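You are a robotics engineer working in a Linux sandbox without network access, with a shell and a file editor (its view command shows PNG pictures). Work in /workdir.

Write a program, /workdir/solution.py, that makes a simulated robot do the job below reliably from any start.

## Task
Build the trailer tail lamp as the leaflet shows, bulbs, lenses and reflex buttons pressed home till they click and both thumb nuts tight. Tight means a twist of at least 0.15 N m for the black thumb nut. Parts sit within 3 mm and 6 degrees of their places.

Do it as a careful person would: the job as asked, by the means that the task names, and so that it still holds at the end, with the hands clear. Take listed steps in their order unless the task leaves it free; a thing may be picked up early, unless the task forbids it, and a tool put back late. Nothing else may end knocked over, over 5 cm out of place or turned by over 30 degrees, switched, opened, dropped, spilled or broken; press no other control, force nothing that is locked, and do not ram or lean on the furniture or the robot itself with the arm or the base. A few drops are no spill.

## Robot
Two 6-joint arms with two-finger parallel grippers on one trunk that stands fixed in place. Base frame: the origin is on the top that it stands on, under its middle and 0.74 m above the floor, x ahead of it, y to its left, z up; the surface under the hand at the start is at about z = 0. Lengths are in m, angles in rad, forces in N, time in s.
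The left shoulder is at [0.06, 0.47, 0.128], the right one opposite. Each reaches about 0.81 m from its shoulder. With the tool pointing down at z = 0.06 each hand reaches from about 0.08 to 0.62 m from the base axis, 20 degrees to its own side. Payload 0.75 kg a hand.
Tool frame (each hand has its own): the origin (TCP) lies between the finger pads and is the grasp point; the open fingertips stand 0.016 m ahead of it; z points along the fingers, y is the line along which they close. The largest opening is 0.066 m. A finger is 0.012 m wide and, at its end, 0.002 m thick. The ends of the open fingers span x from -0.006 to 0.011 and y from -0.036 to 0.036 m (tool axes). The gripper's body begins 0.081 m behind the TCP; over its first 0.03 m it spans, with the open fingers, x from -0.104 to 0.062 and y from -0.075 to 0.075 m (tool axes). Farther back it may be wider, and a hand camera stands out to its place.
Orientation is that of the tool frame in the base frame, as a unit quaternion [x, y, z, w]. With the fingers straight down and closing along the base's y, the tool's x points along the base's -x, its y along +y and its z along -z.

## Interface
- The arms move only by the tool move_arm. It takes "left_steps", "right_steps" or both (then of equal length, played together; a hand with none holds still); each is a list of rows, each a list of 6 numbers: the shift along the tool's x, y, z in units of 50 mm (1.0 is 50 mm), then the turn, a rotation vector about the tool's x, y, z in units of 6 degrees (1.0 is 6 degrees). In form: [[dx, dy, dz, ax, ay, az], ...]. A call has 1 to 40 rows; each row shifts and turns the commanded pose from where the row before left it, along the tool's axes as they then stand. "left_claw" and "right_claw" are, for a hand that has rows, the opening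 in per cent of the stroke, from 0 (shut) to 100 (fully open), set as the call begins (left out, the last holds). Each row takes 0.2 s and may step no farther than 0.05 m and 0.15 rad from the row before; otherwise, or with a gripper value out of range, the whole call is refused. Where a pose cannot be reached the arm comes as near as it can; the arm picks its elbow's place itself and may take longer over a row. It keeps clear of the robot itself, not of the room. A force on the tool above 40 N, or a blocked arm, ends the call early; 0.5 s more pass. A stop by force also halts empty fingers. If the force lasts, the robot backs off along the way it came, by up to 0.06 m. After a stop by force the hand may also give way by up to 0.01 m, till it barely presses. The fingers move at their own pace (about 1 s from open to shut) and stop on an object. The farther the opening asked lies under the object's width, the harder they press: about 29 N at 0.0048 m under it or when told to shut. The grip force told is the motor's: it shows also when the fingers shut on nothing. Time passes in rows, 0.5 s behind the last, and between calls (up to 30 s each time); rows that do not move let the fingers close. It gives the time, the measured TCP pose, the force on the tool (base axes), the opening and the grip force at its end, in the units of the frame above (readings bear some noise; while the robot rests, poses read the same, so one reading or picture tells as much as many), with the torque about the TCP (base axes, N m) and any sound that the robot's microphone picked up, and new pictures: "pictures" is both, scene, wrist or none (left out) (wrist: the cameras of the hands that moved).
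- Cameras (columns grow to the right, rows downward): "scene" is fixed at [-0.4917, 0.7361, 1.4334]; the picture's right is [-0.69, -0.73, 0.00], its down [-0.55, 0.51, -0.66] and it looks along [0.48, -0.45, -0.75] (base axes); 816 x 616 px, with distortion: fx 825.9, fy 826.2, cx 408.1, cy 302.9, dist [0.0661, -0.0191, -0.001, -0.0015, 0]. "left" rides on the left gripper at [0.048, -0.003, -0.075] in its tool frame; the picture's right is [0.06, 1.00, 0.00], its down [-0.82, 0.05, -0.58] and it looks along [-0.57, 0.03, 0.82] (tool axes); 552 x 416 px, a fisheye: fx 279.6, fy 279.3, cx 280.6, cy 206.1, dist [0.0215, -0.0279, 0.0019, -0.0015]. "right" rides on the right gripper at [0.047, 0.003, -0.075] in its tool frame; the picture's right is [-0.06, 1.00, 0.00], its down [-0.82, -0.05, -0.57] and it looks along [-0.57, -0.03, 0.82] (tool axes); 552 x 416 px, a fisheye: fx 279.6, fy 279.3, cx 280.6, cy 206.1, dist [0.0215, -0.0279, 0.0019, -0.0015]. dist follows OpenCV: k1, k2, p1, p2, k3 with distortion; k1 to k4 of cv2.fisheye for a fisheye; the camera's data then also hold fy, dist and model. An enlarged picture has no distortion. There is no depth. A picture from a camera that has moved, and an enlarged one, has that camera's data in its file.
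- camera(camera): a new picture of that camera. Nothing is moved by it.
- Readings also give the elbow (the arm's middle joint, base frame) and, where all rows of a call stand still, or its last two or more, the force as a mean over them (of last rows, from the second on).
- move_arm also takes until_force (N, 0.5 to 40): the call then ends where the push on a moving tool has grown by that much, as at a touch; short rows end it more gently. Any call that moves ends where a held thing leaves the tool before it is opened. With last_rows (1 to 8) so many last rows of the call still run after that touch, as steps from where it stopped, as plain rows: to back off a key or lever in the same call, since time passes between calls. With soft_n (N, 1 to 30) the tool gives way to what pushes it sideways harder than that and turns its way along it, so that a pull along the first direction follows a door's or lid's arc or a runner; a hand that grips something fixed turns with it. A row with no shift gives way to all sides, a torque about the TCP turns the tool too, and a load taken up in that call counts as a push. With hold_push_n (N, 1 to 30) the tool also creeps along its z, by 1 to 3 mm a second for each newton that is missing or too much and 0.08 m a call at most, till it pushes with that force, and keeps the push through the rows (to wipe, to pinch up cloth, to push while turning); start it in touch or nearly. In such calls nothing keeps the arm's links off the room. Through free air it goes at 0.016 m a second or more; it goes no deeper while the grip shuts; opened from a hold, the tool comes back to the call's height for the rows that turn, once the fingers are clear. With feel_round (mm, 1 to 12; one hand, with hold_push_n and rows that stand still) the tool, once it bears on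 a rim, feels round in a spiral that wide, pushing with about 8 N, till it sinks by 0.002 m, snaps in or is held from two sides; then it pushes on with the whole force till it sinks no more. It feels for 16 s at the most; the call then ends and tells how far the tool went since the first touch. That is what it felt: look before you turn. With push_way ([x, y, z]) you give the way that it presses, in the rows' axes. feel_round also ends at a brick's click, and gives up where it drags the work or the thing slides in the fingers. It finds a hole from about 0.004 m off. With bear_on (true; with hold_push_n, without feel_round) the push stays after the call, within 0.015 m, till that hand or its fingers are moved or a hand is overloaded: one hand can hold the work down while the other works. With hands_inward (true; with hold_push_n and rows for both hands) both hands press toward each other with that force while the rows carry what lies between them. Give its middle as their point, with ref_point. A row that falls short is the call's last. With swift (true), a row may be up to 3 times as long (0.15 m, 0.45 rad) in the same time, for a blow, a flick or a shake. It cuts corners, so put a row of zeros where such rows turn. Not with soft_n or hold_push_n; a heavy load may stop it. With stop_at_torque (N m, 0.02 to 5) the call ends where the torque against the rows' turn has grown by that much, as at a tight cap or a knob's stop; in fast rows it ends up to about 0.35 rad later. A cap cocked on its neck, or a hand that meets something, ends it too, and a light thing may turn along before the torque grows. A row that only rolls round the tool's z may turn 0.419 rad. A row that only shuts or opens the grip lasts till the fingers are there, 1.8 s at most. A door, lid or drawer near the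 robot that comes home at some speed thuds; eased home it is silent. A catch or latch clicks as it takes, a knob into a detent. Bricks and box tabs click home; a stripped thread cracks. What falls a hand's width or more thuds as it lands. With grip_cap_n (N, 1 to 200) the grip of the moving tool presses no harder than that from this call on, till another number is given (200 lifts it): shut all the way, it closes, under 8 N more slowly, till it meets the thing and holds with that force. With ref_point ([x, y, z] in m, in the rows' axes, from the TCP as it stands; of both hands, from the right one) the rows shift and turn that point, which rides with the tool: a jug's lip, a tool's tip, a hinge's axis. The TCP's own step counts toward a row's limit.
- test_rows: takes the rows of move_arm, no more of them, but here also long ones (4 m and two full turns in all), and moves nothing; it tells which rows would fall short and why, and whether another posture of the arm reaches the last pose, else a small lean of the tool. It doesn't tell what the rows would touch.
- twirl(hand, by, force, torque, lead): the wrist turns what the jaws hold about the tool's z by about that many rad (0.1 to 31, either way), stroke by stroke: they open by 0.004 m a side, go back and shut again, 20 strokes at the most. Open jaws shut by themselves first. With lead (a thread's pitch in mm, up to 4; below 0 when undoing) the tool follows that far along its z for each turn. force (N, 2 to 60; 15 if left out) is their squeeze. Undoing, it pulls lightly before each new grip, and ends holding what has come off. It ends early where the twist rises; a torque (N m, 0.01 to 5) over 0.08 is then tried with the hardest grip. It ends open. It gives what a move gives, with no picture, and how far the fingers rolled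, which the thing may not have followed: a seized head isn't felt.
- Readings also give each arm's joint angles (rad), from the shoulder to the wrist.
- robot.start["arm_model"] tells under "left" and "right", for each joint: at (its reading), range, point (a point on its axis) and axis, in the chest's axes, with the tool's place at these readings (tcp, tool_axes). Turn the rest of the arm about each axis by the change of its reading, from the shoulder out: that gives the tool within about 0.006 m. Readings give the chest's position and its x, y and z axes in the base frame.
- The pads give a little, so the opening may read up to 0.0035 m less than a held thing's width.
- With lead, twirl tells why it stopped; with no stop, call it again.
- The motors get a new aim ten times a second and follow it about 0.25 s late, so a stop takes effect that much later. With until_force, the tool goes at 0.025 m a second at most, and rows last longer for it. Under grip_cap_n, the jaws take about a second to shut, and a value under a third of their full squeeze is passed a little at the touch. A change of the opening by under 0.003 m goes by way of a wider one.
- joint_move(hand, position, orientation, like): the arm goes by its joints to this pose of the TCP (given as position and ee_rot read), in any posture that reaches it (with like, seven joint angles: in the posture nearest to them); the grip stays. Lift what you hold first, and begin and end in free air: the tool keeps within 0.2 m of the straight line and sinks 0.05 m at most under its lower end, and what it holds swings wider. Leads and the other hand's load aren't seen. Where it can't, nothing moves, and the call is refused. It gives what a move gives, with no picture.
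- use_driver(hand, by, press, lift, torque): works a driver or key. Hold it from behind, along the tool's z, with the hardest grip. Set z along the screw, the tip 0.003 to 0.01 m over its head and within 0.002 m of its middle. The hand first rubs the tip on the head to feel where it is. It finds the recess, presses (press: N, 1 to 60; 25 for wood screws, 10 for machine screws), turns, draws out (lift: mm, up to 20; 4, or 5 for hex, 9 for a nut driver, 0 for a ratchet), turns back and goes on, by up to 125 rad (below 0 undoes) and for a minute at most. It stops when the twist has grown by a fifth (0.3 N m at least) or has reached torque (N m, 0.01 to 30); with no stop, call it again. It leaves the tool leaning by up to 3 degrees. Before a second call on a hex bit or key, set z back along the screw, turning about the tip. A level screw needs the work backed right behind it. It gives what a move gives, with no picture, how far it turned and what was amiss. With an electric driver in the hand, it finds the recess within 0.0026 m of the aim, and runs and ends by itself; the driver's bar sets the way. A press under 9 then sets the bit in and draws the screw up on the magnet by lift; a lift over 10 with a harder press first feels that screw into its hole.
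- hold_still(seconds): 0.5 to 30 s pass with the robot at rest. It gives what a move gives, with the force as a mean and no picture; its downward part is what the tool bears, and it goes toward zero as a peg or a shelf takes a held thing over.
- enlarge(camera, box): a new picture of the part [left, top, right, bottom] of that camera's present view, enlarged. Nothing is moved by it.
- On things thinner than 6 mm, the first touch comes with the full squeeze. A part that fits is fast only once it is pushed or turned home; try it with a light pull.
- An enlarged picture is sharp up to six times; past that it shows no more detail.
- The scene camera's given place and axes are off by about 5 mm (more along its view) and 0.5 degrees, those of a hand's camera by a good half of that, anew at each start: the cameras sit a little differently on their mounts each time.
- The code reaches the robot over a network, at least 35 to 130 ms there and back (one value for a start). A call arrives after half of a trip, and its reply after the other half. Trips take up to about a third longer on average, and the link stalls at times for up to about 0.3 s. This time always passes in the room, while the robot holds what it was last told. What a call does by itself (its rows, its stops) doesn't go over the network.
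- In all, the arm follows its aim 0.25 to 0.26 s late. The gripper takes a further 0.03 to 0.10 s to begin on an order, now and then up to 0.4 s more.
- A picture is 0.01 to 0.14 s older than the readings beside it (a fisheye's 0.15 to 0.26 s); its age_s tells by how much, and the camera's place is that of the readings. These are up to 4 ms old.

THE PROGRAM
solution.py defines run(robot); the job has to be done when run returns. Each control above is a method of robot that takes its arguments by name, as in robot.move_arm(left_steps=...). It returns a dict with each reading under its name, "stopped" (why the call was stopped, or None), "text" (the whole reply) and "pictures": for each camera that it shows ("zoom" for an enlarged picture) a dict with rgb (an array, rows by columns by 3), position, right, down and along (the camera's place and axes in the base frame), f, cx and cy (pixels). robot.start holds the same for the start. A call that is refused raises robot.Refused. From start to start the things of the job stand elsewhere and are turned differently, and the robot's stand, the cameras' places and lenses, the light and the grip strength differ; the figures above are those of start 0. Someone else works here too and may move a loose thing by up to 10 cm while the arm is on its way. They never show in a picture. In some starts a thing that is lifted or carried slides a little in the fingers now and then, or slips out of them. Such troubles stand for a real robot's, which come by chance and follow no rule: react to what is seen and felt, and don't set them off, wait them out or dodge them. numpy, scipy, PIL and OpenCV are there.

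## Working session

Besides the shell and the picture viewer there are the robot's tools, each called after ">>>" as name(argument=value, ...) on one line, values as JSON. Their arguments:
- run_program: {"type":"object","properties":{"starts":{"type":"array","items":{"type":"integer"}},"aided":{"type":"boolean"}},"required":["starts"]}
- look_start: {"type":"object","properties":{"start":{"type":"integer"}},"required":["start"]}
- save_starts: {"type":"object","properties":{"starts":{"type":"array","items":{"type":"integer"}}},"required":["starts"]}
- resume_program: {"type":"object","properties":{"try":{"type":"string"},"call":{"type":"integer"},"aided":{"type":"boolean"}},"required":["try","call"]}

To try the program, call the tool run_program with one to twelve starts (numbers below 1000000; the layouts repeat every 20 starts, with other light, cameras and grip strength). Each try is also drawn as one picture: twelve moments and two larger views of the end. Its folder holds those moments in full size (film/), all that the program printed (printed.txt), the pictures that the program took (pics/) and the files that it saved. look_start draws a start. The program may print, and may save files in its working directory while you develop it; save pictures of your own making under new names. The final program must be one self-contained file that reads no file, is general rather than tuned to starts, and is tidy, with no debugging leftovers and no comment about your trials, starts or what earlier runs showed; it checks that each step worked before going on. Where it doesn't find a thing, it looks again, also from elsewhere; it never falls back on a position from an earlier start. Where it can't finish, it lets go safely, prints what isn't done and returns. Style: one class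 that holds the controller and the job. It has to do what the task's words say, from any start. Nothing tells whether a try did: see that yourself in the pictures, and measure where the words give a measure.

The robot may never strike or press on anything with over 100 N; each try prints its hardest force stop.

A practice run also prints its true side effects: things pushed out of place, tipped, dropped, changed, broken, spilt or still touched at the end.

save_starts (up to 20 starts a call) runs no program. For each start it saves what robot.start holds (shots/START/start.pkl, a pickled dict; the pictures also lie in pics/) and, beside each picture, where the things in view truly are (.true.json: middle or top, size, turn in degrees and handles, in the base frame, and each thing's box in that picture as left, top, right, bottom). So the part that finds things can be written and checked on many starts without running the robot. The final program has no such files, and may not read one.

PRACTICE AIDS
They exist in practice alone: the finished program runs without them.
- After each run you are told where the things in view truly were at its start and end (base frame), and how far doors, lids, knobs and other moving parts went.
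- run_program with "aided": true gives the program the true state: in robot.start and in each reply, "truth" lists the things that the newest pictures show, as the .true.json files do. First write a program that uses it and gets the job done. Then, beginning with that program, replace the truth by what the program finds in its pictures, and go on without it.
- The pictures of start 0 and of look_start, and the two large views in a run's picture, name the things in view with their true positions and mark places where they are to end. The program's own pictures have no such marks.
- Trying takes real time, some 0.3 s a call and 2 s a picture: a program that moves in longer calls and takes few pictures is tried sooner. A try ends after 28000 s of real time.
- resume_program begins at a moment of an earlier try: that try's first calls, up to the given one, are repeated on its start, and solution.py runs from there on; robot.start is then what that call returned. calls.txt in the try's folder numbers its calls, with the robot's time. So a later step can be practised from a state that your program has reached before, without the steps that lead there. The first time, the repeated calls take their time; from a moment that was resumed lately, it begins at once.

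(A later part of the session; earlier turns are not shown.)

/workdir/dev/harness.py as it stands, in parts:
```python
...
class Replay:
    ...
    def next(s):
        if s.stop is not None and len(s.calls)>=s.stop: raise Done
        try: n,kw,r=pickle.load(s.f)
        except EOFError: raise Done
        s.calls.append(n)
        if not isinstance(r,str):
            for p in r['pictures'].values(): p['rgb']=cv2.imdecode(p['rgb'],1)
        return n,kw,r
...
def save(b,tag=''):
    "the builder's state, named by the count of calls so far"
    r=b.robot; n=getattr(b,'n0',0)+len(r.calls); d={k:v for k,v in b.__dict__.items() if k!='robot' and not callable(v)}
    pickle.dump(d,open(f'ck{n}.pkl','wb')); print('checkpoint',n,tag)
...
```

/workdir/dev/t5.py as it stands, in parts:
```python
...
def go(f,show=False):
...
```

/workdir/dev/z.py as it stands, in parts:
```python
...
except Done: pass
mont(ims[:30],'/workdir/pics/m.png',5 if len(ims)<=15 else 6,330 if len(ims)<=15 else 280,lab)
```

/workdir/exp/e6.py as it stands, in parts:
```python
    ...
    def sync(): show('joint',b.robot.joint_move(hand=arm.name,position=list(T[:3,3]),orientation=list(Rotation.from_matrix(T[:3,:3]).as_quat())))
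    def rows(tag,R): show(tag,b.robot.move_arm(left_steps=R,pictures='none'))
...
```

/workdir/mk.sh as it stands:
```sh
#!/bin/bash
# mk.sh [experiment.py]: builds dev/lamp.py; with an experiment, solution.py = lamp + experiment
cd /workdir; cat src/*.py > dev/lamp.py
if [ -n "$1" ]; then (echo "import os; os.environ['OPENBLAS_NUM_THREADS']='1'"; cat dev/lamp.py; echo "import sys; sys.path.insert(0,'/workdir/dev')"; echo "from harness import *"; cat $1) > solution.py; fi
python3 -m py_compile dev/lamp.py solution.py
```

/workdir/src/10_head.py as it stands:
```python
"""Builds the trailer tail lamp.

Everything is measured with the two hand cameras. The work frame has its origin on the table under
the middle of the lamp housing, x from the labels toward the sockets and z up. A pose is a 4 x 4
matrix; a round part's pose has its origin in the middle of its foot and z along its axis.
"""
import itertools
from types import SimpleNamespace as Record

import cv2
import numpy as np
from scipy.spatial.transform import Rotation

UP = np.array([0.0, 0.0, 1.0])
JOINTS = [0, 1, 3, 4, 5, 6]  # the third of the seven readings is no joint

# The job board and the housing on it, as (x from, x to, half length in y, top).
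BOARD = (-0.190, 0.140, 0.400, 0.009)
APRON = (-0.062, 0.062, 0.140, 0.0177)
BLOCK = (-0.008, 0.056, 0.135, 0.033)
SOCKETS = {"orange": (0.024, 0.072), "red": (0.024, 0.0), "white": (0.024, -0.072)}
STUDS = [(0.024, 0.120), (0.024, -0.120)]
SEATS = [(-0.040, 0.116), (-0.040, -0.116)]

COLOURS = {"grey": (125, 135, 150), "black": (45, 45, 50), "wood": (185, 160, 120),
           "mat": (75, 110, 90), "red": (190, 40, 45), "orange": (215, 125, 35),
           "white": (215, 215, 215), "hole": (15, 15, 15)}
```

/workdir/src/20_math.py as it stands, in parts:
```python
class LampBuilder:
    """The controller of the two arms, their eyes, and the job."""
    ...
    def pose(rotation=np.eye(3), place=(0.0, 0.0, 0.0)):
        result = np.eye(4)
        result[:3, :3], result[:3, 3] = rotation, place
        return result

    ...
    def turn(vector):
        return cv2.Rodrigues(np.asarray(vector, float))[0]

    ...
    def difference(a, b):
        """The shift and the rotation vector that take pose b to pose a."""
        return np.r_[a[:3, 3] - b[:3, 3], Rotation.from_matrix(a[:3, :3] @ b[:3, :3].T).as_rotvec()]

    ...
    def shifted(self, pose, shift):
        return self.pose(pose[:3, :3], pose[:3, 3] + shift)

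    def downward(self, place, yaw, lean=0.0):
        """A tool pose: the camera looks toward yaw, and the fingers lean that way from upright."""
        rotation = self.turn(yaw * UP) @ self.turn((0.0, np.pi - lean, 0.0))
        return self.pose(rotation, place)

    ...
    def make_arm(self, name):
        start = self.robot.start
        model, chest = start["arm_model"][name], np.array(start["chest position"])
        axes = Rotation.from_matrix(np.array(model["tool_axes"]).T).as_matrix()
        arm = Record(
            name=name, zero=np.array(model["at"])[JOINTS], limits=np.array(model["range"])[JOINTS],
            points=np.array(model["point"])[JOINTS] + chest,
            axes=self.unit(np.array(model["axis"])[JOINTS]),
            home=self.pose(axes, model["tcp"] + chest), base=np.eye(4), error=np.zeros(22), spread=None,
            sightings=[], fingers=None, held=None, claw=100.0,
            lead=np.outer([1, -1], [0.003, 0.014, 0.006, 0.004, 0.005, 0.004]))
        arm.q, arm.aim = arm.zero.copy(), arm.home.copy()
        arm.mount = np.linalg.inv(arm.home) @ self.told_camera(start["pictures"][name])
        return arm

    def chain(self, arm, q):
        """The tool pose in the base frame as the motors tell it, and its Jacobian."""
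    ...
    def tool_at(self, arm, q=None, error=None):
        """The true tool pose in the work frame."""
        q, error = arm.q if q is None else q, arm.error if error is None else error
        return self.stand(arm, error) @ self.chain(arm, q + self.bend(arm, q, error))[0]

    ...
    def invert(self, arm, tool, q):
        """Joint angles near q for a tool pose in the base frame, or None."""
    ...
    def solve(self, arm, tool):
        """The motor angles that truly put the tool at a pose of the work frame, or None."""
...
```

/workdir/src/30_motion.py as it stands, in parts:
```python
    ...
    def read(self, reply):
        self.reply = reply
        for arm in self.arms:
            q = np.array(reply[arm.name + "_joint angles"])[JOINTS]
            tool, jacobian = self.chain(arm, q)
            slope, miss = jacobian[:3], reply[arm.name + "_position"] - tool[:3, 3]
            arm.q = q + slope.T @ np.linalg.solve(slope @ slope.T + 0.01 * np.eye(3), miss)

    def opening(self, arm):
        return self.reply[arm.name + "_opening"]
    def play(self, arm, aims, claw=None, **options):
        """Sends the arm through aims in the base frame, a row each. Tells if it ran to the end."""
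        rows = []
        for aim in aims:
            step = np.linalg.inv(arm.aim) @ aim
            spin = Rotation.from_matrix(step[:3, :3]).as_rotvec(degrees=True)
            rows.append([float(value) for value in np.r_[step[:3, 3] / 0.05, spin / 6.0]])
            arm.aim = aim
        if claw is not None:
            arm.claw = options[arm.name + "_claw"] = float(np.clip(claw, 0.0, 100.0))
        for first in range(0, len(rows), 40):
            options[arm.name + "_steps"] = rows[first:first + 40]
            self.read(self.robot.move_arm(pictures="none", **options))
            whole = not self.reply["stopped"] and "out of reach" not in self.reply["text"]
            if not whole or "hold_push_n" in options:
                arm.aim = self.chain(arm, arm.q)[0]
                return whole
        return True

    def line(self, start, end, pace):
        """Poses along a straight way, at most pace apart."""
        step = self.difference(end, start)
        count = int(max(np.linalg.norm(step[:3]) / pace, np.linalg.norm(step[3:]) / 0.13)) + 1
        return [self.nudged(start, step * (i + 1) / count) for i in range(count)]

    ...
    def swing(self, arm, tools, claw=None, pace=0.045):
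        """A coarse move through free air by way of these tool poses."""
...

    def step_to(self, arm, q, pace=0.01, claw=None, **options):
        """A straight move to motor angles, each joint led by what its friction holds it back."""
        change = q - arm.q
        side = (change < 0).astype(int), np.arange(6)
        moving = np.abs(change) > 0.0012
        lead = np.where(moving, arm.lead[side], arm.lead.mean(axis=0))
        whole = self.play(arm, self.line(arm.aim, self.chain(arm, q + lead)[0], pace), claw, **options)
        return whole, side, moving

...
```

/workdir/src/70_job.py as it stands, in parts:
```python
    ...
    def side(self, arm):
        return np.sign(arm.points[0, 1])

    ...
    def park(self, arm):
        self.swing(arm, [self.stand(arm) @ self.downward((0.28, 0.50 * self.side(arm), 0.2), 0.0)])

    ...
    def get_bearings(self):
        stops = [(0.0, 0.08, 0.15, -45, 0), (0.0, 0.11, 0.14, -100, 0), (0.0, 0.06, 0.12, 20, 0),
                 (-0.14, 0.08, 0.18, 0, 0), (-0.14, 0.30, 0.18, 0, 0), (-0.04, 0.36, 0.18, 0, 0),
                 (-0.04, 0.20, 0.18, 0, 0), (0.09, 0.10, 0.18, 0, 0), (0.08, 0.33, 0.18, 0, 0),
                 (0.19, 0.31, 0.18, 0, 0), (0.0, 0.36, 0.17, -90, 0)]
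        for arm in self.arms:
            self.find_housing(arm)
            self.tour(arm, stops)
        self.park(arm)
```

```bash
cd /workdir; cat $(ls -d runs/* | tail -1)/printed.txt
```

```text
joint    68.8 [-0.46  2.93 -6.71] [  3.  -4. -15.  -1.   3.   2.]
0        69.5 [-0.14  2.51 -6.62] [  3.  -6. -13.   0.   2.   2.]
0        70.3 [-0.05  2.42 -6.52] [  3.  -6. -12.   0.   2.   2.]
0        71.1 [-0.02  2.18 -6.44] [  3.  -7. -11.   0.   1.   2.]
up       75.7 [-1.01  2.19 29.95] [   1.   -7.  110.   -0. -125.   -0.]
down     80.2 [-0.1   0.14 -3.47] [-0. -7.  0.  0. -2. -0.]
0        81.0 [-0.1   0.24 -3.86] [-0. -8. -0.  0. -2. -0.]
up       85.6 [-1.11  1.56 30.14] [  -0.   -8.  113.    0. -126.   -0.]
down     90.2 [-0.35  0.22 -5.55] [-0. -9. -5.  0.  1. -0.]
0        90.9 [-0.44  0.2  -5.84] [-1. -9. -5.  0.  2. -0.]
up       95.5 [-1.41  1.79 28.45] [  -1.   -9.  108.    2. -124.   -1.]
down     100.1 [-0.22  0.19 -5.34] [ -1. -10.  -2.   2.  -1.  -1.]
0        100.8 [-0.1   0.17 -5.63] [ -1. -10.  -3.   2.  -0.  -1.]
up       105.4 [-0.89  1.35 30.85] [  -1.   -9.  118.    2. -129.   -1.]
down     110.0 [-0.21 -0.2  -5.32] [ -1. -11.  -0.   2.  -1.  -1.]
0        110.7 [-0.32 -0.08 -5.62] [ -1. -11.  -2.   2.  -1.  -1.]
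joint    111.5 [-0.31 -0.01 -5.85] [ -1. -12.  -1.   2.  -1.  -1.]
0        112.3 [-0.4   0.09 -6.05] [ -1. -12.  -2.   2.  -2.  -1.]
up       113.0 [-2.12  2.08 24.27] [  -2.  -10.   97.    2. -117.   -1.]
0        113.8 [-2.32  1.69 25.97] [  -3.  -10.  103.    2. -121.   -1.]
down     118.4 [-1.09 -0.14 -5.45] [ -3. -11.  -0.   2.  -4.  -1.]
0        119.2 [-1.11 -0.02 -5.66] [ -3. -11.  -1.   2.  -4.  -1.]
up       119.9 [-1.63  1.48 26.87] [  -2.  -10.  106.    2. -121.   -1.]
0        120.7 [-1.73  1.4  28.97] [  -2.  -11.  113.    2. -128.   -1.]
down     125.2 [-0.43 -0.51 -4.54] [ -2. -12.   4.   2.  -5.  -1.]
0        126.0 [-0.53 -0.6  -4.95] [ -3. -12.   2.   2.  -3.  -1.]
up       126.8 [-2.25  2.02 24.08] [  -3.  -11.   98.    2. -118.   -1.]
0        127.5 [-2.23  2.19 25.68] [  -2.  -11.  103.    2. -123.   -1.]
down     132.1 [-0.73 -0.4  -5.54] [ -3. -12.   0.   2.  -3.  -1.]
0        133.0 [-0.82 -0.22 -6.04] [ -3. -12.  -2.   2.  -2.  -1.]
up       133.7 [-1.72  1.18 24.55] [  -3.  -11.  100.    2. -115.   -1.]
0        134.5 [-1.71  1.46 25.65] [  -2.  -11.  103.    2. -119.   -1.]
down     139.1 [-0.63 -0.12 -5.64] [ -2. -12.   0.   2.  -4.  -1.]
0        139.8 [-0.62 -0.03 -5.83] [ -2. -12.  -0.   2.  -4.  -1.]
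joint    140.6 [-0.64  0.1  -6.04] [ -2. -12.  -1.   2.  -3.  -1.]
0        141.4 [-0.64  0.1  -6.14] [ -2. -12.  -1.   2.  -3.  -1.]
updown   144.3 [-0.45 -0.19 -5.33] [ -2. -12.   2.   2.  -5.  -1.]
0        145.1 [-0.53 -0.12 -5.83] [ -2. -12.   0.   2.  -3.  -1.]
updown   148.1 [-0.24 -0.42 -5.66] [ -2. -13.   2.   2.  -3.  -1.]
0        148.8 [-0.32 -0.35 -5.96] [ -2. -13.   0.   2.  -2.  -1.]
updown   151.8 [-0.14 -0.51 -5.56] [ -2. -13.   2.   2.  -3.  -1.]
0        152.6 [-0.22 -0.34 -6.06] [ -2. -13.   0.   2.  -2.  -1.]
updown   155.5 [-0.33 -0.42 -5.35] [ -2. -14.   3.   2.  -6.  -1.]
0        156.3 [-0.33 -0.33 -5.76] [ -2. -13.   1.   2.  -4.  -1.]
joint    157.1 [-0.42 -0.24 -5.95] [ -2. -13.   1.   2.  -4.  -1.]
0        157.8 [-0.43 -0.13 -6.15] [ -2. -13.   0.   2.  -4.  -1.]
wig      159.4 [  0.07   1.8  -12.61] [  1. -16. -16.   2.   8.  -1.]
0        160.2 [  0.05   1.83 -12.12] [  1. -16. -15.   2.   7.  -1.]
wig      161.7 [ -0.62   2.59 -14.13] [  1. -15. -23.   2.  11.  -1.]
0        162.5 [ -0.24   2.41 -13.23] [  2. -16. -19.   2.   8.  -1.]
wig      164.1 [ -0.48   1.86 -12.75] [  1. -17. -17.   2.   7.  -1.]
0        164.8 [ -0.41   1.71 -12.14] [  1. -17. -14.   2.   4.  -1.]
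wig      166.4 [  0.01   0.98 -12.14] [  0. -19. -11.   2.   5.  -1.]
0        167.2 [ -0.01   1.01 -11.63] [  0. -19.  -9.   2.   2.  -1.]
joint    168.0 [ -0.11   0.82 -11.34] [  0. -19.  -8.   1.   2.  -1.]
hold     170.5 [ -0.11   0.82 -11.25] [  0. -19.  -8.   1.   2.  -1.]
joint    171.3 [ -0.11   0.82 -11.25] [  0. -19.  -8.   1.   2.  -1.]
hold     173.8 [ -0.12   0.84 -11.21] [  0. -18.  -9.   1.   2.  -1.]
```

```bash
cd /workdir; cat > dev/t6.py <<'E'
from t5 import *
def q(r,a,c,mode):
    g=np.r_[[a]*3,[c]*3]
    return mode(r/g)*g
for mode in (np.round,np.trunc):
  for a in (1e-9,0.0002,0.001,0.002):
    for c in (1e-9,0.001,0.001*np.degrees(1)/60,0.01,0.001*np.degrees(1)/6):
        o=go(lambda r:q(r,a,c,mode)); o=o[:84]; print(mode.__name__,a,'%.5f'%c,o.std(0),np.abs(np.diff(o[:,0])).mean())
E
cd dev; sed -i "s#'runs/#'/workdir/runs/#g" t5.py; python3 t6.py
```

```text
round 1e-09 0.00000 [ 4.94 10.88 13.86  1.86  6.63  7.01] 0.7031595955271177
round 1e-09 0.00100 [ 5.57 10.88 13.6   1.81  6.29  9.69] 0.7406321633909093
round 1e-09 0.00095 [ 5.65 10.9  13.53  2.06  6.25 10.7 ] 0.7603873646615521
round 1e-09 0.01000 [10.24 11.42 13.05  5.33  6.83 29.83] 0.8606182073209708
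round 1e-09 0.00955 [ 9.73 11.33 13.11  5.1   6.82 27.85] 0.8519752894845456
round 0.0002 0.00000 [ 4.94 10.92 13.72  1.88  6.56  6.86] 0.7165077833103531
round 0.0002 0.00100 [ 5.48 10.93 13.48  1.81  6.22  9.42] 0.754935949480105
round 0.0002 0.00095 [ 5.55 10.95 13.41  2.06  6.19 10.42] 0.7751945042640815
round 0.0002 0.01000 [ 9.94 11.47 12.91  5.32  6.74 29.46] 0.8766604102639984
round 0.0002 0.00955 [ 9.44 11.38 12.97  5.08  6.73 27.47] 0.8680229897066015
round 0.001 0.00000 [ 4.82 11.07 14.53  1.83  8.19  7.08] 0.6778909705140375
round 0.001 0.00100 [ 5.57 11.1  14.21  1.83  7.64  9.94] 0.7231670632483275
round 0.001 0.00095 [ 5.66 11.11 14.11  2.09  7.59 10.97] 0.7422095162468944
round 0.001 0.01000 [10.54 11.88 13.94  5.38  8.25 30.32] 0.8550722696985891
round 0.001 0.00955 [10.01 11.77 14.    5.15  8.26 28.34] 0.8418441199496424
round 0.002 0.00000 [ 1.77 12.43 10.02  1.83  5.65  3.79] 0.6481093879855457
round 0.002 0.00100 [ 2.36 12.59 10.01  1.73  5.41  6.7 ] 0.699954037530997
round 0.002 0.00095 [ 2.44 12.64  9.97  1.98  5.37  7.73] 0.7132954361121884
round 0.002 0.01000 [ 7.5  13.91 10.93  5.29  6.12 27.11] 0.7901690024704294
round 0.002 0.00955 [ 6.97 13.75 10.81  5.05  6.08 25.19] 0.7810871120461611
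trunc 1e-09 0.00000 [ 4.94 10.88 13.86  1.86  6.63  7.01] 0.7031596276641977
trunc 1e-09 0.00100 [ 6.54 10.92 13.37  3.33  6.21 13.18] 0.8098596427339322
trunc 1e-09 0.00095 [ 6.58 10.91 13.34  3.11  6.19 13.08] 0.7998362044300092
trunc 1e-09 0.01000 [10.19 11.64 12.97  0.97  6.89 37.4 ] 0.8743610655625317
trunc 1e-09 0.00955 [ 9.69 11.53 12.99  0.96  6.87 36.75] 0.8615347391640817
trunc 0.0002 0.00000 [ 4.31 10.87 13.49  1.89  6.18  6.22] 0.6822524783513602
trunc 0.0002 0.00100 [ 5.72 10.95 13.15  3.27  6.06 12.24] 0.7888610311346806
trunc 0.0002 0.00095 [ 5.75 10.95 13.13  3.05  6.05 12.14] 0.7788691366129921
trunc 0.0002 0.01000 [ 9.27 11.7  13.    0.94  6.7  36.41] 0.8560147545551331
trunc 0.0002 0.00955 [ 8.78 11.58 12.99  0.94  6.66 35.76] 0.8433467090272517
trunc 0.001 0.00000 [ 3.92 11.7  21.06  2.04 13.61  3.74] 0.6735428602068873
trunc 0.001 0.00100 [ 2.65 11.88 21.34  2.96 14.4   7.46] 0.7826721524502114
trunc 0.001 0.00095 [ 2.7  11.88 21.36  2.76 14.46  7.34] 0.771451138163827
trunc 0.001 0.01000 [ 4.87 12.43 21.75  0.88 14.37 31.18] 0.8471173821334101
trunc 0.001 0.00955 [ 4.47 12.32 21.64  0.89 14.31 30.56] 0.8377467985631186
trunc 0.002 0.00000 [ 7.13 15.91 40.37  2.23 28.17  6.37] 0.7585559787849829
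trunc 0.002 0.00100 [ 5.22 15.9  40.62  2.71 28.96  6.17] 0.8728040320239506
trunc 0.002 0.00095 [ 5.25 15.89 40.64  2.52 29.02  6.12] 0.8615041089111373
trunc 0.002 0.01000 [ 4.56 15.54 40.46  0.95 28.67 28.37] 0.9475842060172854
trunc 0.002 0.00955 [ 4.5  15.53 40.43  0.95 28.63 27.62] 0.9387184022483468
```

```bash
cd /workdir; python3 - <<'E'
s=open('src/30_motion.py').read()
s=s.replace("""            spin = Rotation.from_matrix(step[:3, :3]).as_rotvec(degrees=True)
            rows.append([float(value) for value in np.r_[step[:3, 3] / 0.05, spin / 6.0]])
            arm.aim = aim
""","""            shift, spin = step[:3, 3].round(4), Rotation.from_matrix(step[:3, :3]).as_rotvec().round(4)
            rows.append([float(value) for value in np.r_[shift / 0.05, np.degrees(spin) / 6.0]])
            arm.aim = arm.aim @ self.pose(self.turn(spin), shift)  # the robot counts in 0.1 mm
""")
s=s.replace("""            arm.q = q + slope.T @ np.linalg.solve(slope @ slope.T + 0.01 * np.eye(3), miss)
""","""            q = q + slope.T @ np.linalg.solve(slope @ slope.T + 0.01 * np.eye(3), miss)
            arm.way, arm.q = np.where(np.abs(q - arm.q) > 0.004, np.sign(q - arm.q), arm.way), q
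""")
s=s[:s.index("    def step_to(")]+'''    def sync(self, arm):
        """Makes the pose that the arm aims at a known one, by a move to where it already is."""
        place, rotation = self.reply[arm.name + "_position"], self.reply[arm.name + "_ee_rot"]
        self.read(self.robot.joint_move(hand=arm.name, position=place, orientation=rotation))
        arm.aim = self.pose(Rotation.from_quat(rotation).as_matrix(), place)

    def glide(self, arm, tool, pace=0.005, claw=None, **options):
        """A straight move, each joint led by as much as its friction and its load hold it back."""
        goal, aimed = self.solve(arm, tool), self.invert(arm, arm.aim, arm.q)
        if goal is None or aimed is None:
            return False
        way = np.where(np.abs(goal - arm.q) > FRICTION / 2, np.sign(goal - arm.q), arm.way)
        lead = np.clip(aimed - arm.q + FRICTION * (way - arm.way), *LAG)
        arm.way = way
        start, end = self.chain(arm, arm.q + lead)[0], self.chain(arm, goal + lead)[0]
        aims = self.line(start, end, pace)
        return self.play(arm, self.line(arm.aim, aims[0], 0.04) + aims[1:], claw, **options)
'''
open('src/30_motion.py','w').write(s)
s=open('src/20_math.py').read()
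s=s.replace("""claw=100.0,
            lead=np.outer([1, -1], [0.003, 0.014, 0.006, 0.004, 0.005, 0.004]))""","claw=100.0, way=np.zeros(6))")
open('src/20_math.py','w').write(s)
s=open('src/10_head.py').read()
s=s.replace("is no joint\n","""is no joint
FRICTION = np.array([0.0015, 0.005, 0.006, 0.0015, 0.002, 0.001])  # how far it holds each joint back
LAG = np.array([(-0.006, -0.035, -0.025, -0.006, -0.01, -0.005), (0.006, 0.018, 0.012, 0.006, 0.01, 0.005)])
""")
open('src/10_head.py','w').write(s)
s=open('src/70_job.py').read()
s=s.replace("""        for arm in self.arms:
            self.find_housing""","""        for arm in self.arms:
            self.sync(arm)
        for arm in self.arms:
            self.find_housing""")
open('src/70_job.py','w').write(s)
E
cat > exp/e2.py <<'E'
def run(robot):
    b=LampBuilder(Rec(robot)); b.get_bearings(); save(b)
    rng=np.random.default_rng(0); log=[]
    for arm in b.arms:
        s=b.side(arm)
        for i in range(12):
            while 1:
                p=np.array([rng.uniform(-0.1,0.05),s*rng.uniform(-0.07,0.12),0.11]); T=b.downward(p,rng.uniform(-1.5,0.5)*s)
                if b.solve(arm,b.shifted(T,0.05*UP)) is not None: break
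            b.swing(arm,[b.shifted(T,0.05*UP)]); o=[]
            for z in (0.028,0.018,0.011,0.005,-0.005):
                G=b.shifted(T,z*UP); b.glide(arm,G); o.append(b.difference(b.tool_at(arm),G)[:3]*1000)
            log.append(o)
        b.park(arm)
    log=np.array(log); pickle.dump(log,open('log.pkl','wb')); lat=np.hypot(log[...,0],log[...,1])
    print('lat rms',np.sqrt((lat**2).mean(0)),'max',lat.max(0),'z',log[...,2].mean(0),log[...,2].std(0))
E
./mk.sh exp/e2.py
```

```text
(no output)
```

>>> run_program(starts=[5,2])

```text
start 5: the program ran to its end; ended at 255 s after 201 calls; force stops 0; side effects: none; picture: runs/015_start5/film.png
truly, at the start (base frame, m): silver reflector bowl middle [0.346, 0.296, 0.019], turned -8.0 degrees; silver reflector bowl middle [0.151, 0.272, 0.019], turned -150.0 degrees; silver reflector bowl middle [0.43, 0.196, 0.019], turned -5.0 degrees; lamp bezel middle [0.175, 0.015, 0.023], turned -90.0 degrees; orange bulb middle [0.277, 0.253, 0.028], turned -72.0 degrees; amber lens middle [0.19, -0.215, 0.031], turned -177.0 degrees; red bulb middle [0.145, 0.212, 0.028], turned -95.0 degrees; red lens middle [0.264, -0.23, 0.031], turned 76.0 degrees; white bulb middle [0.365, 0.41, 0.028], turned -23.0 degrees; frosted white lens middle [0.234, -0.319, 0.031], turned -175.0 degrees; black thumb nut middle [0.098, -0.078, 0.009], turned 38.0 degrees; red reflex button middle [0.255, 0.371, 0.019], turned -26.0 degrees; black thumb nut middle [0.427, -0.102, 0.017], turned -179.0 degrees; red reflex button middle [0.423, 0.424, 0.01], turned -79.0 degrees; tail lamp housing middle [0.3, 0.015, 0.032], turned -90.0 degrees; tail lamp job board middle [0.275, 0.015, 0.011], turned -90.0 degrees
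truly, at the end (base frame, m): silver reflector bowl middle [0.346, 0.296, 0.019], turned -8.0 degrees; silver reflector bowl middle [0.43, 0.196, 0.019], turned -5.0 degrees; lamp bezel middle [0.175, 0.015, 0.023], turned -90.0 degrees; orange bulb middle [0.277, 0.253, 0.028], turned -72.0 degrees; amber lens middle [0.19, -0.215, 0.031], turned -177.0 degrees; red lens middle [0.264, -0.23, 0.031], turned 76.0 degrees; white bulb middle [0.365, 0.41, 0.028], turned -23.0 degrees; frosted white lens middle [0.234, -0.319, 0.031], turned -175.0 degrees; black thumb nut middle [0.098, -0.078, 0.009], turned 38.0 degrees; red reflex button middle [0.255, 0.371, 0.019], turned -26.0 degrees; black thumb nut middle [0.427, -0.102, 0.017], turned -179.0 degrees; red reflex button middle [0.423, 0.424, 0.01], turned -79.0 degrees
checkpoint 55 
lat rms [1.3  0.95 0.74 0.79 0.71] max [3.66 2.01 1.39 1.35 1.57] z [-2.45 -1.5  -0.27 -0.13  0.75] [4.18 3.83 4.09 4.13 3.07]

start 2: the program ran to its end; ended at 249 s after 201 calls; force stops 0; side effects: none; picture: runs/015_start2/film.png
truly, at the start (base frame, m): silver reflector bowl middle [0.222, 0.148, 0.019], turned 153.0 degrees; silver reflector bowl middle [0.381, 0.356, 0.019], turned 176.0 degrees; silver reflector bowl middle [0.454, -0.097, 0.019], turned 79.0 degrees; lamp bezel middle [0.225, -0.035, 0.023], turned -90.0 degrees; orange bulb middle [0.516, 0.359, 0.009], turned 90.0 degrees; amber lens middle [0.351, -0.406, 0.031], turned -90.0 degrees; red bulb middle [0.323, 0.178, 0.028], turned 121.0 degrees; red lens middle [0.358, -0.274, 0.031], turned 91.0 degrees; white bulb middle [0.552, 0.226, 0.019], turned -171.0 degrees; frosted white lens middle [0.459, 0.001, 0.031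], turned 2.0 degrees; black thumb nut middle [0.242, -0.216, 0.017], turned -34.0 degrees; red reflex button middle [0.416, 0.176, 0.019], turned 5.0 degrees; black thumb nut middle [0.417, -0.207, 0.017], turned -98.0 degrees; red reflex button middle [0.331, 0.277, 0.019], turned -160.0 degrees; tail lamp housing middle [0.35, -0.035, 0.032], turned -90.0 degrees; tail lamp job board middle [0.325, -0.035, 0.011], turned -90.0 degrees
truly, at the end (base frame, m): silver reflector bowl middle [0.222, 0.148, 0.019], turned 153.0 degrees; silver reflector bowl middle [0.381, 0.356, 0.019], turned 176.0 degrees; silver reflector bowl middle [0.454, -0.097, 0.019], turned 79.0 degrees; lamp bezel middle [0.225, -0.035, 0.023], turned -90.0 degrees; orange bulb middle [0.516, 0.359, 0.009], turned 90.0 degrees; amber lens middle [0.351, -0.406, 0.031], turned -90.0 degrees; red bulb middle [0.375, 0.231, 0.028], turned 117.0 degrees; red lens middle [0.358, -0.274, 0.031], turned 91.0 degrees; white bulb middle [0.552, 0.226, 0.019], turned -171.0 degrees; frosted white lens middle [0.459, 0.001, 0.031], turned 2.0 degrees; black thumb nut middle [0.242, -0.216, 0.017], turned -34.0 degrees; red reflex button middle [0.416, 0.176, 0.019], turned 5.0 degrees; black thumb nut middle [0.417, -0.207, 0.017], turned -98.0 degrees; red reflex button middle [0.331, 0.277, 0.019], turned -160.0 degrees
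checkpoint 55 
lat rms [1.21 1.19 0.94 1.   1.11] max [2.25 2.5  2.23 2.02 2.47] z [-2.46 -0.87 -0.51  0.37  0.73] [3.21 3.53 3.98 4.1  3.35]
```

```bash
cd /workdir; cat > dev/t7.py <<'E'
import sys; sys.path.insert(0,'/workdir/dev')
from harness import *; from lamp import *
def joints(run,b=None):
  R=Replay(run); b=b or LampBuilder(R); out=[]
  try:
    while 1:
      n,k,r=R.next()
      if n not in('joint_move','move_arm'): continue
      a=b.arms[k.get('hand')=='right' or 'right_steps' in k]; qs=[b.invert(a,a.aim,a.q)]
      if n=='joint_move': a.aim=b.pose(Rotation.from_quat(k['orientation']).as_matrix(),k['position'])
      else:
        for row in k[a.name+'_steps']:
            row=np.array(row); a.aim=a.aim@b.pose(b.turn(np.radians(6*row[3:])),0.05*row[:3]); qs.append(b.invert(a,a.aim,qs[-1]))
      q0=a.q.copy(); b.read(r); out.append(Record(n=len(R.calls),arm=a.name,qs=np.array(qs),q0=q0,q=a.q.copy(),t=r['time_s'],F=r[a.name+'_wrist_force'],J=b.chain(a,a.q)[1]))
  except Done: pass
  return out
if __name__=='__main__':
  for o in joints(sys.argv[1]):
    if int(sys.argv[2])<=o.n<=int(sys.argv[3]): print(o.n,o.arm[0],len(o.qs)-1,'q',o.q[1:3],'cmd',np.round((o.qs[-1]-o.qs[0])*1000),'moved',np.round((o.q-o.q0)*1000),'lag',np.round((o.qs[-1]-o.q)*1000))
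E
python3 dev/t7.py runs/015_start2 56 103; python3 dev/t7.py runs/015_start2 129 158
```

```text
56 l 16 q [0.38 1.3 ] cmd [1268.  826. -835.    1.   11. 1591.] moved [1269.  825. -828.   -2.    4. 1596.] lag [ -1.  -3. -17.   1.   6.  -3.]
57 l 4 q [0.39 1.34] cmd [ -4.   5.  56.   4. -68.  -5.] moved [  1.   9.  39.   0. -63.  -0.] lag [-5. -6. -0.  5.  2. -8.]
58 l 2 q [0.39 1.37] cmd [ -2.   2.  30.   1. -31.  -0.] moved [ -0.  -0.  31.  -0. -33.   0.] lag [-7. -3. -2.  6.  3. -8.]
59 l 2 q [0.4  1.38] cmd [ -0.   7.  15.   1. -20.   0.] moved [ -2.   7.  14.   7. -14.  -6.] lag [-5. -3. -1.  0. -2. -2.]
60 l 2 q [0.4 1.4] cmd [  4.   4.  15.  -9. -24.   5.] moved [  0.   5.  13.  -7. -22.  -0.] lag [-1. -4.  0. -2. -5.  3.]
61 l 2 q [0.41 1.41] cmd [  1.   7.  23.   4. -32.   3.] moved [  0.   8.  19.   0. -30.   6.] lag [-1. -6.  4.  2. -7.  0.]
62 l 8 q [0.63 0.88] cmd [-139.  221. -545.   -2.  334. -882.] moved [-139.  222. -533.   -0.  329. -877.] lag [-1. -6. -8.  1. -2. -5.]
63 l 4 q [0.63 0.96] cmd [ -1. -22.  88.   1. -84.  -5.] moved [ -2.  -1.  74.   4. -75.  -8.] lag [  0. -28.   6.  -3. -10.  -2.]
64 l 1 q [0.63 0.99] cmd [  4. -11.  35.  -6. -37.   5.] moved [ -0.  -1.  36.  -5. -39.   0.] lag [  5. -38.   5.  -4.  -8.   4.]
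65 l 1 q [0.63 1.01] cmd [  2.  -6.  20.   4. -21.   3.] moved [  1.  -1.  19.   0. -17.   1.] lag [  5. -43.   6.   0. -12.   6.]
66 l 1 q [0.63 1.03] cmd [  0.   2.  19.   1. -21.   1.] moved [  1.  -0.  20.   1. -26.   0.] lag [  4. -41.   5.   1.  -7.   7.]
67 l 2 q [0.63 1.06] cmd [ -1.   3.  26.   1. -28.  -0.] moved [  0.  -1.  34.   0. -36.   2.] lag [  4. -36.  -3.   2.   2.   5.]
68 l 10 q [0.73 0.72] cmd [  -98.   128.  -354.    -2.   263. -1180.] moved [  -92.   100.  -349.    -1.   264. -1171.] lag [-3. -8. -8.  0.  1. -4.]
69 l 4 q [0.72 0.79] cmd [ -2. -35. 108.   0. -90.  -4.] moved [ -4.  -1.  78.  -0. -69.  -2.] lag [ -1. -42.  22.   1. -20.  -6.]
70 l 1 q [0.72 0.86] cmd [  5. -20.  48.   1. -43.  -1.] moved [  0.  -9.  63.   0. -55.  -3.] lag [  4. -53.   7.   2.  -8.  -4.]
71 l 1 q [0.71 0.87] cmd [  1.  -1.  20.   1. -23.   3.] moved [ -0.  -1.  10.  -0. -14.  -0.] lag [  5. -53.  17.   2. -17.  -1.]
72 l 1 q [0.71 0.9 ] cmd [  2.  -0.  26.   0. -22.   1.] moved [  3.  -2.  37.  -0. -30.  -0.] lag [  3. -51.   6.   3.  -9.   0.]
73 l 1 q [0.71 0.93] cmd [ -5.   1.  25.   1. -32.   1.] moved [  0.  -2.  31.   0. -38.   0.] lag [ -2. -48.  -1.   4.  -3.   1.]
74 l 10 q [0.43 1.26] cmd [ 179. -276.  334.   -1.  -19. 1256.] moved [ 175. -279.  328.    0.  -24. 1255.] lag [  2. -45.   5.   2.   1.   3.]
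75 l 1 q [0.4  1.33] cmd [  2. -27.  66.   2. -68.   3.] moved [  0. -27.  66.   0. -58.   1.] lag [  4. -45.   5.   4.  -8.   4.]
76 l 2 q [0.4  1.35] cmd [  2.   5.  25.   2. -40.   2.] moved [  2.  -1.  23.   5. -39.  -0.] lag [  5. -38.   6.   0.  -8.   6.]
77 l 2 q [0.4  1.37] cmd [  0.   4.  18.  -6. -22.   1.] moved [  1.  -0.  17.  -3. -19.   4.] lag [  4. -34.   8.  -3. -11.   3.]
78 l 2 q [0.4  1.39] cmd [ -0.  15.  16.  -1. -20.  -4.] moved [  2.  -0.  23.  -4. -27.   3.] lag [  2. -18.   0.   0.  -4.  -5.]
79 l 3 q [0.4 1.4] cmd [ -5.  13.  15.   7. -24.  -5.] moved [ -0.   0.   9.   1. -21.   0.] lag [ -3.  -5.   6.   5.  -7. -10.]
80 l 3 q [0.5 1.1] cmd [  50.  104. -325.   -3.  243.  265.] moved [  48.  102. -304.    1.  231.  253.] lag [ -1.  -2. -16.   1.   5.   2.]
81 l 4 q [0.51 1.14] cmd [ -1.   1.  65.   1. -70.   2.] moved [  0.   4.  45.   0. -57.   6.] lag [-1. -5.  5.  2. -8. -2.]
82 l 3 q [0.51 1.18] cmd [ -4.   0.  36.   1. -41.  -6.] moved [ -1.   0.  37.  -0. -37.  -2.] lag [ -4.  -6.   4.   3. -11.  -6.]
83 l 2 q [0.51 1.2 ] cmd [  0.   3.  18.   1. -24.  -1.] moved [ -0.   2.  24.  -0. -33.  -0.] lag [-3. -5. -2.  5. -2. -7.]
84 l 1 q [0.51 1.22] cmd [  1.   3.   9.   1. -10.  -0.] moved [ -0.   0.  14.  -0. -14.   0.] lag [-2. -2. -7.  6.  2. -7.]
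85 l 3 q [0.52 1.23] cmd [  4.   9.  19.   1. -26.   0.] moved [  1.  12.  13.   7. -25.  -2.] lag [ 1. -5. -0.  0.  1. -5.]
86 l 6 q [0.52 1.15] cmd [-139.  -55.  -83.   -6.  145.  441.] moved [-131.   -7.  -84.   -5.  150.  437.] lag [ -6. -53.   1.  -1.  -4.  -1.]
87 l 1 q [0.48 1.22] cmd [ -6. -30.  78.  -1. -79.  -3.] moved [ -7. -34.  70.  -3. -74.   0.] lag [ -5. -49.   8.   1.  -9.  -4.]
88 l 1 q [0.48 1.24] cmd [  1.   4.  23.   5. -32.  -1.] moved [ -1.  -4.  24.   3. -34.   0.] lag [ -3. -41.   7.   3.  -6.  -6.]
89 l 1 q [0.48 1.25] cmd [  5.   4.  17.  -4. -19.  -1.] moved [ -0.  -1.  14.  -0. -15.  -2.] lag [  2. -37.  10.  -1. -10.  -4.]
90 l 2 q [0.48 1.28] cmd [  2.   3.  18.  -1. -22.   3.] moved [  2.  -0.  25.  -0. -24.  -0.] lag [  2. -33.   3.  -2.  -8.  -2.]
91 l 2 q [0.48 1.3 ] cmd [  0.  18.  16.  -1. -27.   1.] moved [  0.  -0.  18.  -2. -27.   2.] lag [  2. -14.   2.  -2.  -7.  -3.]
92 l 11 q [0.67 0.82] cmd [   91.   199.  -488.     2.   317. -1129.] moved [   90.   192.  -477.    -0.   308. -1126.] lag [ 4. -8. -9.  1.  2. -6.]
93 l 4 q [0.67 0.9 ] cmd [  4. -27.  93.   4. -83.  -5.] moved [  2.  -2.  85.   4. -77.  -2.] lag [  6. -33.  -0.   0.  -5.  -9.]
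94 l 1 q [0.67 0.93] cmd [  2. -16.  32.  -6. -36.   0.] moved [  2.  -0.  23.   0. -26.  -9.] lag [  6. -48.   9.  -6. -15.   0.]
95 l 1 q [0.66 0.98] cmd [  0.  -2.  31.  -3. -28.   7.] moved [  3.  -5.  50.  -9. -46.   4.] lag [  3. -45.  -9.  -0.   4.   3.]
96 l 1 q [0.66 0.98] cmd [-6.  1.  0.  9. -6.  1.] moved [-0. -1.  4.  5. -3.  5.] lag [ -3. -43. -13.   4.   1.  -1.]
97 l 2 q [0.66 0.99] cmd [ -3.   2.  26.   1. -34.  -6.] moved [ -3.  -0.   9.   0. -29.  -0.] lag [ -3. -40.   4.   4.  -5.  -7.]
98 l 9 q [0.42 1.27] cmd [  31. -238.  282.   -3.    2.  961.] moved [  23. -235.  285.    2.   -7.  948.] lag [  5. -43.   1.  -1.   4.   6.]
99 l 1 q [0.4  1.33] cmd [  5. -27.  63.  -1. -65.   5.] moved [  5. -27.  59.  -0. -53.   7.] lag [  5. -43.   5.  -1.  -9.   4.]
100 l 2 q [0.4  1.36] cmd [ -0.   6.  28.  -1. -43.  -3.] moved [  1.  -1.  26.  -2. -44.  -0.] lag [  3. -36.   7.  -0.  -8.   1.]
101 l 2 q [0.4  1.38] cmd [ -4.  13.  19.   1. -21.  -1.] moved [ -1.  -1.  23.   2. -24.   0.] lag [ -0. -22.   3.  -1.  -5.  -1.]
102 l 2 q [0.4  1.39] cmd [ -0.   8.  10.  -1. -14.  -1.] moved [  0.  -0.  12.   0. -15.  -0.] lag [ -1. -14.   1.  -2.  -3.  -2.]
103 l 3 q [0.4  1.41] cmd [ -0.  16.  20.  -1. -28.  -1.] moved [ -1.   7.  14.   0. -25.  -2.] lag [ 0. -5.  7. -3. -7. -1.]
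129 r 15 q [0.39 1.29] cmd [1136.  833. -836.   -2.    3. 1614.] moved [1138.  831. -825.    0.   -4. 1621.] lag [ -0.  -3. -19.  -2.  10.  -2.]
130 r 4 q [0.4  1.32] cmd [ -1.   6.  53.  -6. -59.  -4.] moved [ -0.   9.  28.  -5. -41.  -7.] lag [-0. -6.  5. -3. -7.  1.]
131 r 3 q [0.4  1.35] cmd [ -0.   3.  37.   6. -48.   7.] moved [ -1.   4.  34.  -1. -45.  10.] lag [  0.  -7.   8.   4. -10.  -3.]
132 r 2 q [0.41 1.37] cmd [  0.   3.  19.   4. -24.  -7.] moved [  1.   5.  16.   3. -20.  -5.] lag [ -1.  -9.  11.   6. -14.  -5.]
133 r 2 q [0.41 1.39] cmd [ -1.   2.  17.   1. -18.  -0.] moved [  0.   1.  22.   0. -23.   0.] lag [-2. -7.  6.  7. -9. -5.]
134 r 2 q [0.41 1.41] cmd [ -4.  10.  16.   0. -28.  -0.] moved [ -2.   5.  23.   0. -34.  -2.] lag [-3. -2. -1.  7. -4. -3.]
135 r 5 q [0.71 0.76] cmd [ -86.  302. -693.   -6.  401. -561.] moved [ -90.  297. -659.    2.  382. -563.] lag [  1.   3. -34.  -1.  16.  -1.]
136 r 3 q [0.71 0.8 ] cmd [  1. -21.  76.  -4. -75.  -1.] moved [ -1.  -2.  46.  -7. -55.   1.] lag [  2. -16.  -4.   1.  -3.  -4.]
137 r 3 q [0.71 0.84] cmd [  4. -12.  56.   9. -49.  -2.] moved [  5.  -2.  43.   5. -41.  -1.] lag [  1. -26.   9.   5. -11.  -5.]
138 r 2 q [0.7  0.88] cmd [ -7. -11.  38.   1. -31.  -1.] moved [ -3.  -1.  40.   2. -32.  -4.] lag [ -3. -37.   6.   4. -10.  -2.]
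139 r 1 q [0.7  0.91] cmd [ -1.  -8.  17.  -4. -19.   5.] moved [ -2.  -2.  26.  -0. -28.   4.] lag [ -1. -43.  -3.   0.  -0.  -2.]
140 r 1 q [0.7  0.93] cmd [  5.   1.  21.  -1. -23.  -3.] moved [  1.  -1.  24.  -0. -26.  -2.] lag [  3. -41.  -6.  -0.   3.  -3.]
141 r 3 q [0.51 1.14] cmd [  90. -197.  217.   -0.   19.  152.] moved [  95. -194.  208.   -4.   20.  152.] lag [ -2. -44.   3.   3.   2.  -3.]
142 r 1 q [0.48 1.22] cmd [ -5. -29.  68.   6. -72.  -5.] moved [ -2. -32.  72.   7. -65.   0.] lag [ -4. -41.  -1.   2.  -6.  -8.]
143 r 2 q [0.47 1.23] cmd [  0.   5.  22.  -7. -34.  -0.] moved [ -2.  -2.  17.  -3. -35.  -5.] lag [ -2. -35.   4.  -1.  -5.  -3.]
144 r 2 q [0.47 1.25] cmd [  5.  14.  22.  -1. -20.   4.] moved [  1.  -0.  14.  -2. -15.  -0.] lag [  2. -21.  13.  -0. -10.   1.]
145 r 3 q [0.47 1.28] cmd [  2.   7.  23.   4. -23.   2.] moved [  2.  -1.  34.   4. -29.   3.] lag [  1. -14.   2.  -1.  -4.   0.]
146 r 3 q [0.48 1.29] cmd [ -4.  15.  12.  -6. -23.  -3.] moved [ -4.   9.  10.  -4. -20.  -2.] lag [ 1. -8.  4. -2. -7. -1.]
147 r 3 q [0.35 1.37] cmd [ -23. -157.   83.    3.   91. -172.] moved [ -19. -130.   84.   -2.   86. -164.] lag [ -3. -35.   2.   3.  -2.  -9.]
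148 r 2 q [0.34 1.43] cmd [ -3. -24.  59.   6. -74.  -5.] moved [ -4. -17.  52.   7. -62. -10.] lag [ -2. -43.   9.   2. -14.  -4.]
149 r 2 q [0.33 1.46] cmd [  4.   7.  31.  -7. -35.   3.] moved [ -1.  -2.  34.  -3. -39.   2.] lag [  3. -34.   5.  -2. -10.  -3.]
150 r 2 q [0.33 1.48] cmd [  2.  17.  12.  -1. -21.  -3.] moved [  1.  -0.  16.  -2. -27.  -4.] lag [  3. -17.   2.  -1.  -4.  -1.]
151 r 2 q [0.33 1.48] cmd [  0.  12.  10.   4. -12.   5.] moved [  0.   0.   8.  -1. -13.   0.] lag [ 3. -6.  3.  3. -3.  4.]
152 r 4 q [0.35 1.52] cmd [ -0.  20.  22.   1. -28.   3.] moved [  4.  15.  31.   0. -33.  12.] lag [-1. -0. -6.  4.  2. -5.]
153 r 13 q [0.38 1.29] cmd [ -195.    26.  -222.    -4.   201. -1588.] moved [ -194.    34.  -223.     0.   207. -1588.] lag [-2. -8. -5. -0. -4. -5.]
154 r 4 q [0.38 1.35] cmd [ -2.   1.  66.  -0. -77.  -5.] moved [ -2.  -0.  57.  -0. -76.  -9.] lag [-2. -7.  3. -0. -5. -2.]
155 r 2 q [0.38 1.38] cmd [ -1.   7.  21.   0. -27.   5.] moved [ -1.  -0.  29.  -3. -31.   7.] lag [-2. -0. -5.  3. -0. -3.]
156 r 2 q [0.4  1.39] cmd [  1.  12.   9.   3. -17.  -5.] moved [ -2.  13.   7.   5. -16.  -3.] lag [ 1. -1. -3.  0. -2. -5.]
157 r 2 q [0.4 1.4] cmd [  6.   3.  15.  -5. -19.   0.] moved [  4.   3.  15.  -4. -20.  -0.] lag [ 4. -2. -3. -1. -0. -5.]
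158 r 2 q [0.41 1.43] cmd [ -1.   8.  22.   5. -28.  -0.] moved [  0.   8.  26.   0. -34.   0.] lag [ 3. -1. -7.  4.  5. -5.]
```

```bash
cd /workdir; cat > dev/t8.py <<'E'
from t7 import *
import matplotlib; matplotlib.use('Agg'); import matplotlib.pyplot as plt
f,ax=plt.subplots(4,6,figsize=(20,12)); 
for i,(run,arm) in enumerate([(r,a) for r in sys.argv[1:] for a in('left','right')]):
    O=[o for o in joints(run) if o.arm==arm and len(o.qs)>1]
    lag=np.array([o.qs[-1]-o.q for o in O])*1000; mv=np.array([o.q-o.q0 for o in O])*1000; reach=np.array([-o.J[2,1] for o in O])
    for j in range(6):
        x=reach if j==1 else np.arcsinh(mv[:,j]/3)
        ax[i,j].scatter(x,lag[:,j],c=np.clip(mv[:,j],-8,8),cmap='coolwarm',s=14); ax[i,j].grid()
plt.tight_layout(); plt.savefig('/workdir/pics/m.png',dpi=80)
E
python3 dev/t8.py runs/015_start2 runs/015_start5
```

```text
Traceback (most recent call last):
  File "/workdir/dev/t8.py", line 2, in <module>
    import matplotlib; matplotlib.use('Agg'); import matplotlib.pyplot as plt
    ^^^^^^^^^^^^^^^^^
ModuleNotFoundError: No module named 'matplotlib'
```

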